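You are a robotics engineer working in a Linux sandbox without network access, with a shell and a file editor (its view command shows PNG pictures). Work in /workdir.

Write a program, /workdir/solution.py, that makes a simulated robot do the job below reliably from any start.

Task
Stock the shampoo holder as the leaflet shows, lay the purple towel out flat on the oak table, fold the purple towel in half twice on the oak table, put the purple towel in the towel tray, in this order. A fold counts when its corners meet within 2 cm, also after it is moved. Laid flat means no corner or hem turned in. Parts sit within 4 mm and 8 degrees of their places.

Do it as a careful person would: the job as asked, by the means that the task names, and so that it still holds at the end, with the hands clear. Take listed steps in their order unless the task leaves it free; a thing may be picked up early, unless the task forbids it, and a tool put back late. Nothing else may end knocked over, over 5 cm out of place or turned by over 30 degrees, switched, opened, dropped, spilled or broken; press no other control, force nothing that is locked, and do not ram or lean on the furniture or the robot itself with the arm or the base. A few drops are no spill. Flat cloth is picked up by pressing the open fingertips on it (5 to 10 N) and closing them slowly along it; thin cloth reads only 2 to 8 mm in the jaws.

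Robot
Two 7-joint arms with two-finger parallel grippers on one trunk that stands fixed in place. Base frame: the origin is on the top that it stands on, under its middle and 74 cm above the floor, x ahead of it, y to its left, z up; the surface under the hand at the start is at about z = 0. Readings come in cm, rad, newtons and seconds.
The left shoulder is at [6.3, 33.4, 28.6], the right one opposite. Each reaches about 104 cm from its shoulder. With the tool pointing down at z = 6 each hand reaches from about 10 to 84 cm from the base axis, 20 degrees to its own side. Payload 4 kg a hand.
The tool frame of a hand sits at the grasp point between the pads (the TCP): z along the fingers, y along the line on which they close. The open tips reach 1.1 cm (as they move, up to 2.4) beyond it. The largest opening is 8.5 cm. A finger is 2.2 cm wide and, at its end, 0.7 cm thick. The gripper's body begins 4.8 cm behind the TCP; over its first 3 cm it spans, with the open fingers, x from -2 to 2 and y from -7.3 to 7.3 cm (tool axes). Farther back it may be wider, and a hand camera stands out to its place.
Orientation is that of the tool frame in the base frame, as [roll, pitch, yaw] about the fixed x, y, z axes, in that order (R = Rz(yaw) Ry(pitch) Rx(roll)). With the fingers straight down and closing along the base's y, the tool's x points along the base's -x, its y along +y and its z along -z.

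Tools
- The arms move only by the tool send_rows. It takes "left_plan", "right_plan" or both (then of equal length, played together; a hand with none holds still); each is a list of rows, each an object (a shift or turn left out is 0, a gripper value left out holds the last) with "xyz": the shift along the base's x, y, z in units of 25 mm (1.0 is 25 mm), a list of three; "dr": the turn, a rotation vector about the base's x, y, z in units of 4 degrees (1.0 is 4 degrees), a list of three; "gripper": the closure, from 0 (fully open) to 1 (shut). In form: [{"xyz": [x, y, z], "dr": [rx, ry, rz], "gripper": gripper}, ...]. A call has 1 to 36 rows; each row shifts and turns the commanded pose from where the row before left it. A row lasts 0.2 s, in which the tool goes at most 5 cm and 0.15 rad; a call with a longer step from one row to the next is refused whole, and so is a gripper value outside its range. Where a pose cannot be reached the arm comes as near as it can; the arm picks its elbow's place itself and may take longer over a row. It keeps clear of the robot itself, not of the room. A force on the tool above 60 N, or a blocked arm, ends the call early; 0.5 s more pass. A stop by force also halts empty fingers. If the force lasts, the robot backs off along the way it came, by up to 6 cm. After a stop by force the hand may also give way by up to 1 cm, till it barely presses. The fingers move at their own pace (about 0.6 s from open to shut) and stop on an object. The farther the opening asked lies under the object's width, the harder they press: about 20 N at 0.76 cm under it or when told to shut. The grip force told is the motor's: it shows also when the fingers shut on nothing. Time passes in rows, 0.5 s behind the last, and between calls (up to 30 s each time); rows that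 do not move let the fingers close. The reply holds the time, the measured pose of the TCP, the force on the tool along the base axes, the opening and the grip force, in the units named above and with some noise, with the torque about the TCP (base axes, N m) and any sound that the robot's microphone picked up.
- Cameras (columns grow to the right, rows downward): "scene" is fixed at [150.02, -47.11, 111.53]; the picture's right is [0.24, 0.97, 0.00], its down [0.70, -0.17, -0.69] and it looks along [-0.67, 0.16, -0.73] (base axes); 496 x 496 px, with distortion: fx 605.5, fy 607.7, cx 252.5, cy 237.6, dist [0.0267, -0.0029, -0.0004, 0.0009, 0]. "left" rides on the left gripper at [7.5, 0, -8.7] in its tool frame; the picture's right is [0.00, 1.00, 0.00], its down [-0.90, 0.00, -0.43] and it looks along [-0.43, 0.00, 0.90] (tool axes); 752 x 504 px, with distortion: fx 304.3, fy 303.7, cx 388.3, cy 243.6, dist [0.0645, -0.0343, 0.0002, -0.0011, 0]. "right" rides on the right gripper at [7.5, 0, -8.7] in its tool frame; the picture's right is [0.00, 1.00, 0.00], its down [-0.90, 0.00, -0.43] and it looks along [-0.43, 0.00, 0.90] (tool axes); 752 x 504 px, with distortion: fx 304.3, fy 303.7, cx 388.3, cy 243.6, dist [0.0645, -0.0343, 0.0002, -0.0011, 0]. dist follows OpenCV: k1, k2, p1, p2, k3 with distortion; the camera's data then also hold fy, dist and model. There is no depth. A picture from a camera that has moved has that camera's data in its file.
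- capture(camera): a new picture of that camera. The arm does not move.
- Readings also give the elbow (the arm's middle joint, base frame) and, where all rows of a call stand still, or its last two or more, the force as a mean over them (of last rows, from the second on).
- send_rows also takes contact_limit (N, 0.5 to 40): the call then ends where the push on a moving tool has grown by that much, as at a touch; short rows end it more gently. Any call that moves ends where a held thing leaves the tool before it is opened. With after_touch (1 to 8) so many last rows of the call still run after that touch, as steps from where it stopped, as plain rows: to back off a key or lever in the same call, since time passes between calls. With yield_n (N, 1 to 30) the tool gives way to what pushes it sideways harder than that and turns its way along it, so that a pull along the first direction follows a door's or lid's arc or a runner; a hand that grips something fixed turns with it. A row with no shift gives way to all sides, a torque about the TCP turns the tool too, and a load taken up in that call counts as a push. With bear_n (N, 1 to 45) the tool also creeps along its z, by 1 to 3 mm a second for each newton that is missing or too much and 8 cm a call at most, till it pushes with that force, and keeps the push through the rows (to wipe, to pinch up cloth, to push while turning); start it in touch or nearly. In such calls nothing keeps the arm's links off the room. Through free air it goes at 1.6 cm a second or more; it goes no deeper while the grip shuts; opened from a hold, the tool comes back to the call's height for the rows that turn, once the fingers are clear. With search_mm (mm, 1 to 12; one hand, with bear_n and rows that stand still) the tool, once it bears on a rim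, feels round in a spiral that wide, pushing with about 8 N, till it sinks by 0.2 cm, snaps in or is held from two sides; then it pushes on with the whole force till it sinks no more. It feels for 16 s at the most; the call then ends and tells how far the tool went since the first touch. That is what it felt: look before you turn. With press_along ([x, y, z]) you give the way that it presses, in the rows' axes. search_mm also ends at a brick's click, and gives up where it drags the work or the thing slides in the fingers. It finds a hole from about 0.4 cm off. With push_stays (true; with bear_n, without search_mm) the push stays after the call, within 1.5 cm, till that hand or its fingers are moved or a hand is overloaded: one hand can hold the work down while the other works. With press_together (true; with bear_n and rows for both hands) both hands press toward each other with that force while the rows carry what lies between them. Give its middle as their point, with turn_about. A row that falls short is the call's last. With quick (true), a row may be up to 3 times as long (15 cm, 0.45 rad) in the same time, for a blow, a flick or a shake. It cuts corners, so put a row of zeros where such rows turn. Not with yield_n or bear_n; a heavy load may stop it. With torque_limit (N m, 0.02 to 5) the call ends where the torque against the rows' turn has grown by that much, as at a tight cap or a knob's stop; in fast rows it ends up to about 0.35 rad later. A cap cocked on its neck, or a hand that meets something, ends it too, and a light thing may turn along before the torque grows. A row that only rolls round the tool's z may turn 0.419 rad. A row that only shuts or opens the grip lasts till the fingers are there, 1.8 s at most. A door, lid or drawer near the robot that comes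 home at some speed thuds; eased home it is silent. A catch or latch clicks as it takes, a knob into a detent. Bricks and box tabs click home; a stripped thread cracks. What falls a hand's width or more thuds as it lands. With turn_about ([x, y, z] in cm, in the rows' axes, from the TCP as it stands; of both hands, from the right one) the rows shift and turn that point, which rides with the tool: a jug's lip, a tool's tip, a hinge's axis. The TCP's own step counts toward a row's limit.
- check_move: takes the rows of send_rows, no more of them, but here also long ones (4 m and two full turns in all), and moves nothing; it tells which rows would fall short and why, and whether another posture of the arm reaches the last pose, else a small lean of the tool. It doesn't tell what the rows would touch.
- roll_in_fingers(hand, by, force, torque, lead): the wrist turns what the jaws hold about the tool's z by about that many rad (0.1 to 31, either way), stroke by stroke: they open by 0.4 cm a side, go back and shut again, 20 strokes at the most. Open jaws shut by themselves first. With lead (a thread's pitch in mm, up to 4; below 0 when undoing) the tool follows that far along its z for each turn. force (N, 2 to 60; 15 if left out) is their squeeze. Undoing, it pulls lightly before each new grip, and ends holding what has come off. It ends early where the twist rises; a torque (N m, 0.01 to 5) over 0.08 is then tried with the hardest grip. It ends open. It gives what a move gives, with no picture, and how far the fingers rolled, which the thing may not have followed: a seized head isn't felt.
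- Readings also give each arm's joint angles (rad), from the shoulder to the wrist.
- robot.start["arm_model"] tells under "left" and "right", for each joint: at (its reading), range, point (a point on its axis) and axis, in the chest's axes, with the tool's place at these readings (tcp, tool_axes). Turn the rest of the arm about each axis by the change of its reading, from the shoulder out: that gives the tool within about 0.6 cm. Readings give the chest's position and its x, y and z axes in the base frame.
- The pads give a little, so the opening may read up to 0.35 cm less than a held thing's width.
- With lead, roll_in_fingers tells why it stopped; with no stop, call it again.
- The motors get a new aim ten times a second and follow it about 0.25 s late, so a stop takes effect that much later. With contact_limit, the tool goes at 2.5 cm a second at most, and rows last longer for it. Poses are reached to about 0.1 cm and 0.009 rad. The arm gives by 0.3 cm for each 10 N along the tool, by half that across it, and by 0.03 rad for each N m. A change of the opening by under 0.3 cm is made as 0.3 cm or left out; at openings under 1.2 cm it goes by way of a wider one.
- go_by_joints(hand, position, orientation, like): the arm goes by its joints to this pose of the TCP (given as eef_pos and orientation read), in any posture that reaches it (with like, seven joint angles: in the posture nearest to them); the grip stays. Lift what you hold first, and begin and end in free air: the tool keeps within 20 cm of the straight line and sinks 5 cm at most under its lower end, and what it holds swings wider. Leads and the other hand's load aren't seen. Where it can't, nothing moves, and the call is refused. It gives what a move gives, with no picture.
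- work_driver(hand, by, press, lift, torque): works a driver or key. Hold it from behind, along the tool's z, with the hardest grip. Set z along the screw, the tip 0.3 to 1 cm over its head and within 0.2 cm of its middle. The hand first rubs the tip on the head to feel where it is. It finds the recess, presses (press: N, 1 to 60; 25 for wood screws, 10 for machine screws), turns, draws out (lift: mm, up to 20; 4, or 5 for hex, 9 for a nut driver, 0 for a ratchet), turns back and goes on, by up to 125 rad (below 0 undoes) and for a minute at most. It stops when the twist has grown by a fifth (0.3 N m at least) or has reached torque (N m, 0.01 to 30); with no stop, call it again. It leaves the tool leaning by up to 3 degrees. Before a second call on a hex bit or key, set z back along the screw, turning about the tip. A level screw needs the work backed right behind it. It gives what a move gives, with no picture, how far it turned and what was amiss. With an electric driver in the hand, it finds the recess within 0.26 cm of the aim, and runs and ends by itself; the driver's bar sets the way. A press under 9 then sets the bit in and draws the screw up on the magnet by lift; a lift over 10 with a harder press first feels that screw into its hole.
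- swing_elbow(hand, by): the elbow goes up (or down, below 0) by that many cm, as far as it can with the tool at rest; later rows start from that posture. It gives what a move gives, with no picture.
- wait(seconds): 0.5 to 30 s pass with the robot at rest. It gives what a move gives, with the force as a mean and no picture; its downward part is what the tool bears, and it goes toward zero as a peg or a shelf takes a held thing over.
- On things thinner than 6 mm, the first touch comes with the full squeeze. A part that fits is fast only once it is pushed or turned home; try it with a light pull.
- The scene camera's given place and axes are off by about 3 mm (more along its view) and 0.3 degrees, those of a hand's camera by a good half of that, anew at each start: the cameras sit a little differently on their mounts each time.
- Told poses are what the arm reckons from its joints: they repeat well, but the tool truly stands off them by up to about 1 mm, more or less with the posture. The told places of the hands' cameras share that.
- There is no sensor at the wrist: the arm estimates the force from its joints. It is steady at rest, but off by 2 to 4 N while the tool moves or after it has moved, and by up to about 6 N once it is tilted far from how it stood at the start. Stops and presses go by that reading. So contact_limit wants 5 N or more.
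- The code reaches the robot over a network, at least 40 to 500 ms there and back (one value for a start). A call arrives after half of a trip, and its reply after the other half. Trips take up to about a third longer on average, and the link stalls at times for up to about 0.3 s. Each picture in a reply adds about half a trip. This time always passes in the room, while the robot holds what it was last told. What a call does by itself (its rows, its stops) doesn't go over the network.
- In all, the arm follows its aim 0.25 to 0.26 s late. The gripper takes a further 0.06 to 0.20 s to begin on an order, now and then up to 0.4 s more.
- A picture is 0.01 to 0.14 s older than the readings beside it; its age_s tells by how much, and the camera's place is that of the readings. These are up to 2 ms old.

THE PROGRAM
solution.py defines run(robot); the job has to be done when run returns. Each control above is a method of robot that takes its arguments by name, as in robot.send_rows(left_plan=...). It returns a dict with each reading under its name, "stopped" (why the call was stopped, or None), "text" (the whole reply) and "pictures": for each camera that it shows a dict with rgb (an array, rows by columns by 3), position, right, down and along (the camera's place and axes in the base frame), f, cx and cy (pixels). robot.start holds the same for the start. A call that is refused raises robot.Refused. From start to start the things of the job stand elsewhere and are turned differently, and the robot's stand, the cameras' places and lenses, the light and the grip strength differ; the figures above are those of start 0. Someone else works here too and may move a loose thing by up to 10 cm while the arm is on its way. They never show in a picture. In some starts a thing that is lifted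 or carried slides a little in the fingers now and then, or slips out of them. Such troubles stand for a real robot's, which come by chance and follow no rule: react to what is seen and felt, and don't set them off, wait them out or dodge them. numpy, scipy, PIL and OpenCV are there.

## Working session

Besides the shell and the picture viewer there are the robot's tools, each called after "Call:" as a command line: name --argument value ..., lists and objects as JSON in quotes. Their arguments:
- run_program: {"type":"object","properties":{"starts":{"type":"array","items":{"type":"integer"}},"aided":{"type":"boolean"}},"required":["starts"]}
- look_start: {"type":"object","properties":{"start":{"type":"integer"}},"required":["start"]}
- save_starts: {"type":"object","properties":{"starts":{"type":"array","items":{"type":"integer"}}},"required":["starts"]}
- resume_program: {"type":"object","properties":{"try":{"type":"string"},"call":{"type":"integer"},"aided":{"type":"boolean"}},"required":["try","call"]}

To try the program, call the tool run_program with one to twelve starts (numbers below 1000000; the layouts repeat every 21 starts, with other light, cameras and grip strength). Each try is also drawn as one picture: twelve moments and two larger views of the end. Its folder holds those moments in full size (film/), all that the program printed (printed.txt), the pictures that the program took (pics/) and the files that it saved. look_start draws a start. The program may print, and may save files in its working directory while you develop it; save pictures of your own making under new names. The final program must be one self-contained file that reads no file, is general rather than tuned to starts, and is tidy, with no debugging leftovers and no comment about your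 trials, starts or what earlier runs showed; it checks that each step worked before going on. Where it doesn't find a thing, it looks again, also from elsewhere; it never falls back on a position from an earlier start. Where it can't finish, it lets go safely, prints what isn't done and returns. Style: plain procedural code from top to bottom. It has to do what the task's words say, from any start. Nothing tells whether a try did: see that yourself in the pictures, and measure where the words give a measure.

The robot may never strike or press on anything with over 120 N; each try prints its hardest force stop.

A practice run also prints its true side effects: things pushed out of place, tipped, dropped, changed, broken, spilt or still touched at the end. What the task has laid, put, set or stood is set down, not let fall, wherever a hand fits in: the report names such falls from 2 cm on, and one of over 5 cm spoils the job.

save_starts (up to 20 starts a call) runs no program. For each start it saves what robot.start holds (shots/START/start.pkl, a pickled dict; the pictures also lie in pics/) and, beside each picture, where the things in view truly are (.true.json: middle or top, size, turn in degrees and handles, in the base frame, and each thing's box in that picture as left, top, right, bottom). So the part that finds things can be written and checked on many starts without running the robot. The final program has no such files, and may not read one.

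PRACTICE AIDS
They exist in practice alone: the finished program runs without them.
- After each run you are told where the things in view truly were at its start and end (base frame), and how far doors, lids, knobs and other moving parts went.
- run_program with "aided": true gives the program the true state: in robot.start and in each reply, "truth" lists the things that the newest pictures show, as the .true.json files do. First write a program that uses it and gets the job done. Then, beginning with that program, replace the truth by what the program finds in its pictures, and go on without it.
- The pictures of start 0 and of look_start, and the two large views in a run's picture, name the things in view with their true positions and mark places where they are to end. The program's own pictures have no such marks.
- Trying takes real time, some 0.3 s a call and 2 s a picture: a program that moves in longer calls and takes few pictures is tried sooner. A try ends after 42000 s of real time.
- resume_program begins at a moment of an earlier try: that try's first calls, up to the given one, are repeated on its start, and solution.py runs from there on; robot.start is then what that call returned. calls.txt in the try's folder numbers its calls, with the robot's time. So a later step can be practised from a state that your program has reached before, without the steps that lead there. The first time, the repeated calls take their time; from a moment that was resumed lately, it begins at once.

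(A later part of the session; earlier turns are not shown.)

```bash
cd /workdir; cat f1b.py; grep -h -E 'OVER|offsets|STAGE [12]|sizes' runs/067_start240/log.txt | sed -e 's/ T \[\[.*gaps/ gaps/' | grep -v -E 'sizes \[\[(3|1)' | cut -c1-150 | head -100
```

```text
import re,sys,glob,numpy as np
T=lambda l:np.array(eval(re.search(r'T (\[\[.*?\]\])',l)[1])); f=lambda x:' '.join(f'{a:5.1f}' for a in np.ravel(x)); R=[]
for d in sorted(sum((glob.glob(f'runs/{a}_*') for a in sys.argv[1:]),[])):
    try: L=open(d+'/log.txt').read().split('\n')
    except: continue
    for i,l in enumerate(L):
        if 'plan F1' not in l: continue
        seg=L[i:i+80]; j=next((k for k,x in enumerate(seg) if '] towel [' in x and ' T [[' in x),None)
        if j is None: continue
        sz=eval(re.search(r'sizes (\[\[.*?\]\])',seg[j+1])[1])
        rest=L[i+j:i+j+60]
        seg=seg[:j+1]; pin={x.split()[2]:x for x in seg if 'pinch' in x}; ov=[x for x in seg if 'OVER' in x]
        if len(pin)!=2 or not ov: continue
        hands=[x.split()[2] for x in seg if 'widths' in x][:2]
        C0=T([x for x in L[:i] if '] towel [' in x][-1]); C1=T(seg[-1]); CL=T(ov[-1]); CF=T(ov[0])
        row=[];z=[];lv=[]
        for h in hands:
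            p,w=[np.array(eval(s)) for s in re.findall(r'\[[-\d., ]+\]',pin[h])[1:3]]; w/=np.linalg.norm(w)
            t=np.argmin(np.linalg.norm(C0[:,:2]-p,axis=1)); b=np.argmin(np.linalg.norm(C0[:,:2]-p-26*w,axis=1))
            row.append((C1[t,:2]-C1[b,:2])@w); z.append(CL[t,2]); lv.append((CL[t,:2]-CL[b,:2])@w)
        O=[eval(re.search(r'OVER (\[.*?\])',x)[1]) for x in ov]
        tru=next((x for x in rest if 'TRU ' in x),'')
        R.append(np.r_[O[0],O[-1],row,z,len(O),lv])
        print(d[-3:],l[:6],'first',f(O[0]),'n',len(O),'last',f(O[-1]),'true',f(row),'z',f(z),'W',f(sz[1]),tru[6:14],tru[40:66])
R=np.array(R); e=R[:,4:6]-R[:,2:4]
print('err mean',e.mean(0),'sd',e.std(0),'true mean',R[:,4:6].mean(0),'sd',R[:,4:6].std(0),'first mean',R[:,:2].mean(0),R[:,:2].std(0))
hi=R[:,6:8]>2.1; print('hi',e[hi].mean(),e[hi].std(),'lo',e[~hi].mean(),e[~hi].std()); m=R[:,8]>1; print('rearc',e[m].mean(),e[m].std(),'not',e[~m].mean(),e[~m].std())
[662] sizes [[43.45, 43.52], [26.57, 26.24]] 0.967 tray -35.2
[662] STAGE 1
[695]    OVER [2.4, -0.5] wanted [-0.1, 0.2] cuts [0.0, 0.0] gaps 01:1.9 32:2.7 03:42.8 12:43.1 02:42.6 13:43.4
[701]    OVER [0.5, -0.7] wanted [-0.1, 0.2] cuts [2.5, -0.7] gaps 01:1.3 32:5.2 03:42.9 12:43.3 02:42.8 13:43.5
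[707]    OVER [-0.2, -0.3] wanted [-0.1, 0.2] cuts [3.1, -1.5] gaps 01:1.0 32:5.7 03:42.8 12:43.4 02:42.7 13:43.7
[722] sizes [[43.76, 42.74], [13.11, 13.79]] 0.925 tray -23.21
[722] STAGE 2
[753] sizes [[21.31, 22.12], [13.67, 14.41]] 0.933 tray -21.51
[769] offsets [[0.02, -0.36], [-0.8, 0.28], [-0.23, 0.41]]
[814] sizes [[21.01, 44.54], [7.12, 2.6]] 0.782 tray -29.01
[950] sizes [[43.05, 43.37], [26.39, 26.54]] 0.969 tray -35.41
[950] STAGE 1
[986]    OVER [2.6, 2.2] wanted [-0.46, 0.48] cuts [0.0, 0.0] gaps 01:3.3 32:2.8 03:43.3 12:43.4 02:42.9 13:44.0
[991]    OVER [0.1, -0.9] wanted [-0.46, 0.48] cuts [3.06, 1.72] gaps 01:7.0 32:5.3 03:42.4 12:43.6 02:43.2 13:43.7
[997]    OVER [0.3, -0.6] wanted [-0.46, 0.48] cuts [3.63, 0.35] gaps 01:7.8 32:3.0 03:42.8 12:43.8 02:42.9 13:44.2
[1004]    OVER [-0.3, 1.4] wanted [-0.46, 0.48] cuts [4.0, -0.73] gaps 01:8.3 32:1.5 03:43.0 12:43.9 02:43.0 13:44.2
[1027] sizes [[44.55, 43.2], [13.08, 13.26]] 0.898 tray -22.09
[1027] STAGE 2
[1055] sizes [[21.74, 21.61], [13.49, 14.32]] 0.924 tray -20.21
[1082] offsets [[0.39, -0.84], [-1.27, 0.46], [-0.62, 0.81]]
[1125] sizes [[21.35, 20.43], [13.28, 14.1]] 0.917 tray -17.92
[1193] sizes [[8.47, 39.78], [6.58, 6.59]] 0.696 tray -28.39
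[1334] sizes [[42.95, 34.52], [24.44, 26.49]] 0.911 tray -34.82
[1404] sizes [[43.15, 43.63], [26.3, 26.51]] 0.956 tray -36.32
[1404] STAGE 1
[1441]    OVER [0.7, -1.1] wanted [-0.94, 0.66] cuts [0.0, 0.0] gaps 01:3.1 32:3.5 03:44.0 12:43.2 02:43.6 13:43.8
[1447]    OVER [-2.1, -0.8] wanted [-0.94, 0.66] cuts [1.64, -1.5] gaps 01:1.7 32:5.2 03:44.2 12:43.4 02:43.7 13:44.1
[1454]    OVER [-0.0, -0.9] wanted [-0.94, 0.66] cuts [0.48, -1.5] gaps 01:1.4 32:4.1 03:44.2 12:43.3 02:43.7 13:43.9
[1461]    OVER [-1.6, -1.2] wanted [-0.94, 0.66] cuts [1.42, -1.5] gaps 01:1.7 32:4.9 03:44.4 12:43.3 02:43.7 13:44.1
[1481] sizes [[44.25, 43.29], [13.05, 13.02]] 0.945 tray -22.61
[1481] STAGE 2
[1509] sizes [[21.02, 21.79], [13.45, 14.28]] 0.943 tray -20.88
[1525] offsets [[1.02, -1.3], [-1.04, 0.59], [-0.41, 0.77]]
[1573] sizes [[28.84, 26.78], [4.32, 6.38]] 0.665 tray -28.12
[1629] sizes [[9.23, 43.53], [25.96, 18.7]] 0.829 tray -34.68
[1691] sizes [[43.37, 43.38], [26.29, 26.49]] 0.961 tray -34.52
[1691] STAGE 1
[1731]    OVER [-0.0, 1.9] wanted [-1.4, 0.79] cuts [0.0, 0.0] gaps 01:3.5 32:3.0 03:42.8 12:43.3 02:42.7 13:43.7
[1737]    OVER [-1.3, -1.2] wanted [-1.4, 0.79] cuts [1.4, 1.11] gaps 01:4.7 32:3.5 03:43.4 12:43.7 02:43.0 13:44.5
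[1743]    OVER [-1.6, 1.1] wanted [-1.4, 0.79] cuts [1.49, -0.89] gaps 01:5.2 32:1.9 03:43.3 12:43.6 02:42.3 13:44.8
[1759] sizes [[43.98, 43.46], [13.25, 12.69]] 0.922 tray -21.16
[1759] STAGE 2
[1789] sizes [[21.52, 21.76], [13.52, 13.87]] 0.909 tray -21.23
[1805] offsets [[0.53, -0.5], [-1.5, -0.21], [-0.17, 0.19]]
[1914] sizes [[44.55, 7.0], [10.15, 13.13]] 0.786 tray -32.25
[1984] sizes [[9.61, 25.26], [13.41, 18.81]] 0.628 tray -36.61
[1998] sizes [[9.17, 7.58], [13.44, 18.32]] 0.632 tray -36.56
[2059] sizes [[4.77, 41.05], [17.53, 26.16]] 0.854 tray -34.78
[2121] sizes [[43.29, 43.51], [26.3, 26.15]] 0.963 tray -34.97
[2121] STAGE 1
[2159]    OVER [0.3, -0.7] wanted [-0.6, -0.01] cuts [0.0, 0.0] gaps 01:2.4 32:4.3 03:45.0 12:43.5 02:44.0 13:44.7
[2165]    OVER [-1.0, -0.2] wanted [-0.6, -0.01] cuts [0.9, -0.69] gaps 01:1.9 32:5.4 03:45.4 12:43.4 02:44.2 13:44.9
[2183] sizes [[44.3, 43.96], [13.17, 13.07]] 0.936 tray -21.84
[2183] STAGE 2
[2209] sizes [[21.36, 22.77], [13.1, 13.78]] 0.942 tray -19.86
[2229] offsets [[0.12, -0.87], [-1.5, 0.17], [0.04, 0.37]]
```

```bash
cd /workdir; python3 f1b.py 067 | cut -c1-230 | head -70
```

```text
231 [935]  first   0.4  -0.0 n 1 last   0.4  -0.0 true  -0.4   0.9 z   0.9   1.2 W  13.4  13.1 TRU 1.26  v   0.8   0.9   0.7   0.2
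232 [377]  first   0.4  -0.1 n 1 last   0.4  -0.1 true  -1.0   0.9 z   3.2   1.5 W  13.2  12.9 TRU 1.49  v   0.8  -0.2   0.6   0.1
232 [809]  first  -0.5  -0.6 n 4 last   2.3  -0.9 true  -2.0  -1.1 z   3.1   1.5 W  12.9  13.5 TRU 2.24  v   0.7  -0.4  -1.2   0.7
232 [1082] first  -0.5   0.4 n 4 last  -0.2  -0.3 true  -1.0   1.7 z   2.9   3.7 W  13.2  12.9 TRU 1.89  v   1.4   0.4   0.8  -0.4
232 [1892] first   2.7   0.9 n 4 last  -0.5  -0.2 true   1.2  -0.4 z   3.2   1.4 W  13.1  13.0 TRU 2.78  v  -1.5  -0.4  -0.3   0.8
232 [2298] first  -0.5   1.7 n 4 last   3.5   1.9 true  -4.0   0.4 z   2.9   4.0 W  12.7  13.7  
234 [534]  first  -0.8   1.0 n 2 last  -0.6   0.5 true   0.5   1.9 z   1.2   1.5 W  13.5  13.1 TRU 1.61  v  -0.5   0.1   0.3  -0.9
234 [1366] first  -0.6  -1.0 n 1 last  -0.6  -1.0 true  -0.1   1.0 z   1.2   1.2 W  13.0  13.0 TRU 1.39  v   0.3   0.2   0.4  -0.1
234 [2136] first  -0.4  -0.9 n 1 last  -0.4  -0.9 true   0.2  -0.1 z   1.2   1.4 W  13.0  13.1 TRU 1.04  v  -0.1   0.4   0.2  -0.1
236 [530]  first  -1.4  -1.1 n 4 last   0.9   1.1 true   0.4   1.0 z   2.8   4.3 W  13.5  13.1 TRU 1.34  v  -0.3  -0.1   0.2  -0.4
236 [1023] first   0.1  -1.0 n 4 last  -1.0  -1.1 true   0.4   0.8 z   0.9   1.2 W  13.3  13.3 TRU 1.60  v  -0.9  -0.0  -0.1  -0.9
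236 [1347] first  -0.4  -0.1 n 1 last  -0.4  -0.1 true  -0.3  -0.6 z   1.3   1.2 W  12.4  13.0 TRU 1.63  v   0.1  -0.2  -0.0   0.0
237 [579]  first  -1.0   1.7 n 3 last  -0.7  -0.2 true   0.5  -0.9 z   1.5   1.2 W  13.2  13.1 TRU 2.51  v  -1.4  -0.5  -0.7   0.4
237 [1095] first  -0.1   2.6 n 4 last  -0.9   2.7 true  -1.5   0.5 z   1.6   1.3 W  12.8  13.1 TRU 1.77  v   0.8  -0.5   0.1  -0.2
237 [1764] first  -0.4   0.8 n 1 last  -0.4   0.8 true  -0.3   1.3 z   1.6   1.3 W  13.4  12.8 TRU 1.91  v   0.5   0.1   0.4  -0.9
240 [662]  first   2.4  -0.5 n 3 last  -0.2  -0.3 true  -2.9   1.3 z   2.6   2.8 W  13.1  13.8 TRU 3.41  v   0.3   0.8  -2.6  -0.1
240 [950]  first   2.6   2.2 n 4 last  -0.3   1.4 true  -2.2   0.7 z   2.9   1.2 W  13.1  13.3 TRU 3.45  v  -0.2   0.7  -2.5  -0.1
240 [1404] first   0.7  -1.1 n 4 last  -1.6  -1.2 true  -1.5   0.8 z   3.6   2.9 W  13.1  13.0 TRU 2.77  v  -0.6   0.2  -2.0   0.3
240 [1691] first  -0.0   1.9 n 3 last  -1.6   1.1 true  -1.8   2.1 z   2.4   1.1 W  13.2  12.7 TRU 3.83  v  -0.5   0.7  -2.5  -1.2
240 [2121] first   0.3  -0.7 n 2 last  -1.0  -0.2 true  -1.6   1.2 z   1.6   2.7 W  13.2  13.1 TRU 2.11  v  -0.1  -1.5   0.6   0.2
241 [449]  first   0.1  -0.1 n 1 last   0.1  -0.1 true  -0.0   1.0 z   1.8   1.1 W  13.2  12.9 TRU 1.17  v   0.4   0.6   0.6  -0.0
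241 [1176] first  -0.0  -0.4 n 1 last  -0.0  -0.4 true  -0.1   0.3 z   1.6   1.3 W  13.2  12.9 TRU 1.50  v   0.5   0.5   0.4   0.1
241 [1839] first  -0.3  -0.0 n 1 last  -0.3  -0.0 true  -0.1   0.5 z   1.6   1.1 W  13.1  12.8 TRU 1.39  v   0.6   0.4   0.4  -0.1
245 [616]  first  19.6  -1.2 n 1 last  19.6  -1.2 true   0.2   0.5 z   2.9   1.7 W  13.1   6.5  
245 [1343] first   6.1  -0.1 n 1 last   6.1  -0.1 true  -0.2   0.6 z   1.3   1.2 W  13.3  13.4 TRU 1.25  v   0.1   0.4   0.2  -0.0
245 [1914] first   0.4  -1.0 n 2 last  -0.4  -0.4 true  -1.9   1.4 z   3.2   3.1 W  13.1  10.6  
246 [720]  first  -1.2   1.7 n 4 last   3.4   4.2 true  -2.1  -2.1 z   1.5   1.5 W  13.5  13.8 TRU 2.64  v  -2.1   0.1  -2.0   0.4
246 [1294] first  -1.4   4.4 n 4 last  -0.8   1.4 true  -0.7   0.7 z   1.6   1.1 W  13.2  13.0 TRU 1.36  v   0.6   0.1  -0.3  -0.4
249 [445]  first  -0.8  -0.6 n 4 last  -0.8  -0.3 true   0.9   0.5 z   1.3   2.7 W  12.8  13.1 TRU 1.28  v  -0.5   0.7   0.5   0.0
249 [1151] first  -0.4  -0.8 n 2 last  -1.0  -0.0 true  -1.1   1.3 z   1.2   1.3 W  13.4  12.9 TRU 1.66  v   0.9  -0.2   0.6  -0.7
249 [1490] first  -0.1   0.2 n 3 last  -0.6  -0.1 true  -0.8   0.4 z   1.3   1.1 W  13.0  12.8 TRU 1.58  v   0.5  -0.1   0.5   0.5
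249 [1735] first   0.1  -0.5 n 1 last   0.1  -0.5 true  -0.5  -0.5 z   3.4   1.1 W  13.2  13.0 TRU 1.22  v   0.4  -0.0   0.1   0.5
250 [802]  first  -0.3  -0.5 n 4 last  -0.0   0.5 true   1.0   1.1 z   1.6   1.2 W  13.2  13.2 TRU 1.61  v  -0.6   0.7   0.6  -0.2
250 [1063] first  -1.4   0.7 n 4 last  -2.5  -0.0 true  -2.2   0.1 z   2.5   2.7 W  12.6  13.5 TRU 3.09  v   0.2  -2.2   0.6   0.7
251 [472]  first  -1.1   1.3 n 2 last  -0.6  -0.2 true   0.5   0.0 z   3.5   1.1 W  13.2  13.0  
251 [622]  first  -1.3   0.5 n 3 last  -0.6   0.4 true   0.5  -0.2 z   1.1   1.2 W  12.9  13.1 TRU 1.80  v  -1.0   0.0   0.0   0.4
251 [851]  first  -1.6  -0.0 n 2 last  -1.3   1.1 true   0.1   1.7 z   1.2   1.2 W  13.8  13.2 TRU 2.20  v  -0.5   0.2   0.5  -1.7
251 [1310] first  -1.2  -0.8 n 4 last  -0.4  -0.8 true   1.0   0.4 z   3.7   1.2 W  13.1  13.2 TRU 1.25  v  -0.1   0.9   0.6   0.3
err mean [-1.05072987  0.38807175] sd [3.67567608 1.46993222] true mean [-0.60072987  0.55912438] sd [1.17885667 0.85683034] first mean [0.47894737 0.23421053] [3.44888677 1.22845138]
hi -1.1207390366713865 4.284549267163802 lo 0.0556366138300955 1.7303062603694328
rearc -0.1426235490374046 2.0163004233312107 not -0.7401910025626983 4.171201006656112
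```

```bash
cd /workdir; for r in $(ls runs | cut -c1-3 | sort -u | tail -32); do echo $r $(ls -d runs/${r}_* | wc -l) F1 $(cat runs/${r}_*/log.txt 2>/dev/null | grep -c 'plan F1') OVER $(cat runs/${r}_*/log.txt 2>/dev/null| grep -c OVER) CORN $(cat runs/${r}_*/log.txt 2>/dev/null| grep -c CORNERS); done; python3 f1b.py 065 | cut -c1-150
```

```text
036 1 F1 0 OVER 0 CORN 0
037 1 F1 0 OVER 0 CORN 0
038 1 F1 0 OVER 0 CORN 0
039 1 F1 0 OVER 0 CORN 0
040 1 F1 0 OVER 0 CORN 0
041 1 F1 0 OVER 0 CORN 0
042 1 F1 0 OVER 0 CORN 0
043 1 F1 0 OVER 0 CORN 0
044 1 F1 0 OVER 0 CORN 0
045 1 F1 0 OVER 0 CORN 0
046 1 F1 0 OVER 0 CORN 0
047 1 F1 0 OVER 0 CORN 0
048 1 F1 0 OVER 0 CORN 0
049 1 F1 0 OVER 0 CORN 0
050 1 F1 0 OVER 0 CORN 0
051 1 F1 0 OVER 0 CORN 0
052 1 F1 0 OVER 0 CORN 0
053 12 F1 0 OVER 0 CORN 0
054 1 F1 0 OVER 0 CORN 0
055 12 F1 24 OVER 0 CORN 31
056 12 F1 23 OVER 0 CORN 67
057 12 F1 24 OVER 0 CORN 44
058 12 F1 28 OVER 0 CORN 52
059 12 F1 29 OVER 0 CORN 44
060 1 F1 0 OVER 0 CORN 0
061 1 F1 0 OVER 0 CORN 0
062 1 F1 0 OVER 0 CORN 0
063 1 F1 0 OVER 0 CORN 0
064 1 F1 0 OVER 0 CORN 0
065 12 F1 28 OVER 57 CORN 70
066 1 F1 0 OVER 0 CORN 0
067 12 F1 41 OVER 99 CORN 90
212 [481]  first   0.3  -0.4 n 1 last   0.3  -0.4 true  -0.6   0.1 z   1.2   3.0 W  13.0  12.9 TRU 1.33  v   0.2   0.2   0.4   0.7
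212 [1200] first   0.3  -1.1 n 4 last  -0.7   3.8 true  -1.5  -3.6 z   2.9   3.4 W  12.9  14.5  
212 [1370] first  -0.1  -0.0 n 1 last  -0.1  -0.0 true  -1.2   0.2 z   1.5   3.0 W  12.8  12.9 TRU 1.42  v   0.1  -0.6   0.1   0.5
214 [674]  first  -0.4  -0.8 n 2 last  -0.4   0.6 true   0.0   1.6 z   1.2   1.7 W  13.1  13.1 TRU 1.80  v   0.2   0.4   0.8  -0.5
214 [1013] first  -0.2   1.2 n 3 last  -0.8  -0.4 true  -2.0  -0.8 z   1.2   2.5 W  12.6  13.1 TRU 2.21  v   0.4  -1.2   0.5   0.8
216 [364]  first   0.3   2.4 n 2 last  -0.7  -0.4 true  -1.3  -1.2 z   1.6   1.2 W  12.9  12.8 TRU 2.33  v   0.4  -0.5  -1.3   0.4
216 [926]  first  -1.1   2.4 n 4 last  -0.9   0.1 true   0.1   1.5 z   1.4   3.7 W  12.7  12.6 TRU 1.84  v  -0.6   0.1   0.7  -0.5
216 [1439] first   2.8   2.5 n 4 last  -0.3   1.2 true  -1.6   1.8 z   3.1   1.3 W  13.1  12.8 TRU 2.59  v   1.1  -0.6   0.3  -1.3
217 [422]  first   0.3   0.6 n 1 last   0.3   0.6 true  -0.2  -0.6 z   1.5   1.1 W  12.7  12.9 TRU 1.57  v  -0.3  -0.6  -0.0   0.5
217 [806]  first  -0.1   0.2 n 1 last  -0.1   0.2 true   0.0   1.2 z   2.9   3.6 W  13.0  13.1 TRU 1.58  v   0.0  -0.0   0.4  -0.2
217 [1390] first  -0.5  -0.2 n 1 last  -0.5  -0.2 true  -0.5  -0.6 z   2.9   2.2 W  13.1  13.0 TRU 1.53  v   0.3  -0.2  -0.2   0.2
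218 [464]  first  -0.3   2.5 n 2 last  -0.3  -0.3 true  -1.2   0.3 z   1.7   1.1 W  13.0  12.9 TRU 1.92  v   0.4  -0.9   0.3   0.3
218 [885]  first  -0.1   2.0 n 4 last  -0.0  -0.5 true   1.0   1.1 z   1.6   1.1 W  13.4  13.1 TRU 2.24  v  -0.6   0.6  -0.0  -0.4
218 [1234] first  -0.1   2.1 n 2 last  -0.0   0.5 true  -0.7   0.3 z   1.7   2.7 W  12.1  13.1 TRU 1.24  v   0.3  -0.2  -0.1   0.3
221 [438]  first  -1.0   0.2 n 2 last  -0.5   0.9 true  -0.3  -0.0 z   2.8   1.4 W  12.7  12.9 TRU 1.75  v  -0.0  -0.2  -0.0   0.4
221 [891]  first  -0.1   3.3 n 4 last  -0.3   3.1 true  -1.6  -1.3 z   3.7   3.9 W  13.0  13.1 TRU 2.56  v   0.7   0.6  -0.8  -1.4
221 [1263] first   0.2  -0.4 n 2 last   0.3   0.5 true  -0.2   0.2 z   3.8   3.2 W  12.3  12.7 TRU 1.30  v   0.4   0.1   0.6   0.4
222 [386]  first  -0.0   0.4 n 1 last  -0.0   0.4 true  -0.1  -0.7 z   1.5   1.2 W  12.2  12.8 TRU 1.40  v   0.2   0.1   0.3   0.4
222 [1085] first  -0.6   1.3 n 2 last  -0.1   0.5 true  -0.4   1.4 z   1.4   1.2 W  13.4  12.8 TRU 1.79  v   0.8   0.6   0.4  -0.8
223 [531]  first  -0.0  -0.4 n 1 last  -0.0  -0.4 true  -1.2  -0.3 z   3.5   2.9 W  12.8  13.1 TRU 2.13  v   0.2  -1.0  -0.4   0.7
223 [861]  first   0.2  -0.7 n 2 last  -0.3   0.4 true  -0.6   1.7 z   3.5   3.6 W  13.2  12.8 TRU 2.21  v   1.3   0.7   0.5  -0.9
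223 [1169] first   0.4   0.5 n 1 last   0.4   0.5 true  -1.0   1.0 z   3.5   3.5 W  12.4  12.8 TRU 1.68  v   0.5   1.1  -0.5   0.5
226 [866]  first   0.1  -0.3 n 1 last   0.1  -0.3 true  -0.6  -0.2 z   1.2   1.3 W  13.1  13.1 TRU 1.66  v  -0.2  -0.1   0.0   0.4
226 [1446] first  -0.3   0.1 n 1 last  -0.3   0.1 true  -0.1   1.0 z   1.3   1.4 W  12.9  13.0 TRU 1.70  v   0.7   0.6   0.0  -0.5
227 [432]  first  -0.9  -0.2 n 1 last  -0.9  -0.2 true  -0.6  -0.6 z   2.7   1.8 W  12.8  13.0 TRU 2.30  v  -0.6  -1.4  -0.1   0.3
227 [771]  first  -1.6  -0.4 n 3 last  -1.0   0.8 true   0.5   1.0 z   1.5   2.8 W  13.2  13.1 TRU 1.40  v  -0.3   0.6   0.1  -0.4
227 [1481] first  -0.6  -0.1 n 1 last  -0.6  -0.1 true  -0.3   0.2 z   1.2   1.2 W  13.2  13.1 TRU 1.49  v   0.1  -0.1   0.0   0.2
229 [986]  first   0.9   0.7 n 3 last   0.3  -0.3 true  -1.0   0.5 z   3.0   1.1 W  13.0  12.9 TRU 1.63  v   1.2  -0.0   0.4   0.8
err mean [-0.36382138 -0.19438596] sd [0.76724814 1.79257873] true mean [-0.61739281  0.1877569 ] sd [0.67186576 1.14952947] first mean [-0.07857143  
hi -0.5951234285390705 1.7580979038277165 lo -0.005219883192419902 0.8494622329246847
rearc -0.3461469224992354 1.727713336649161 not -0.18971267157553737 0.6770877536042123
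```

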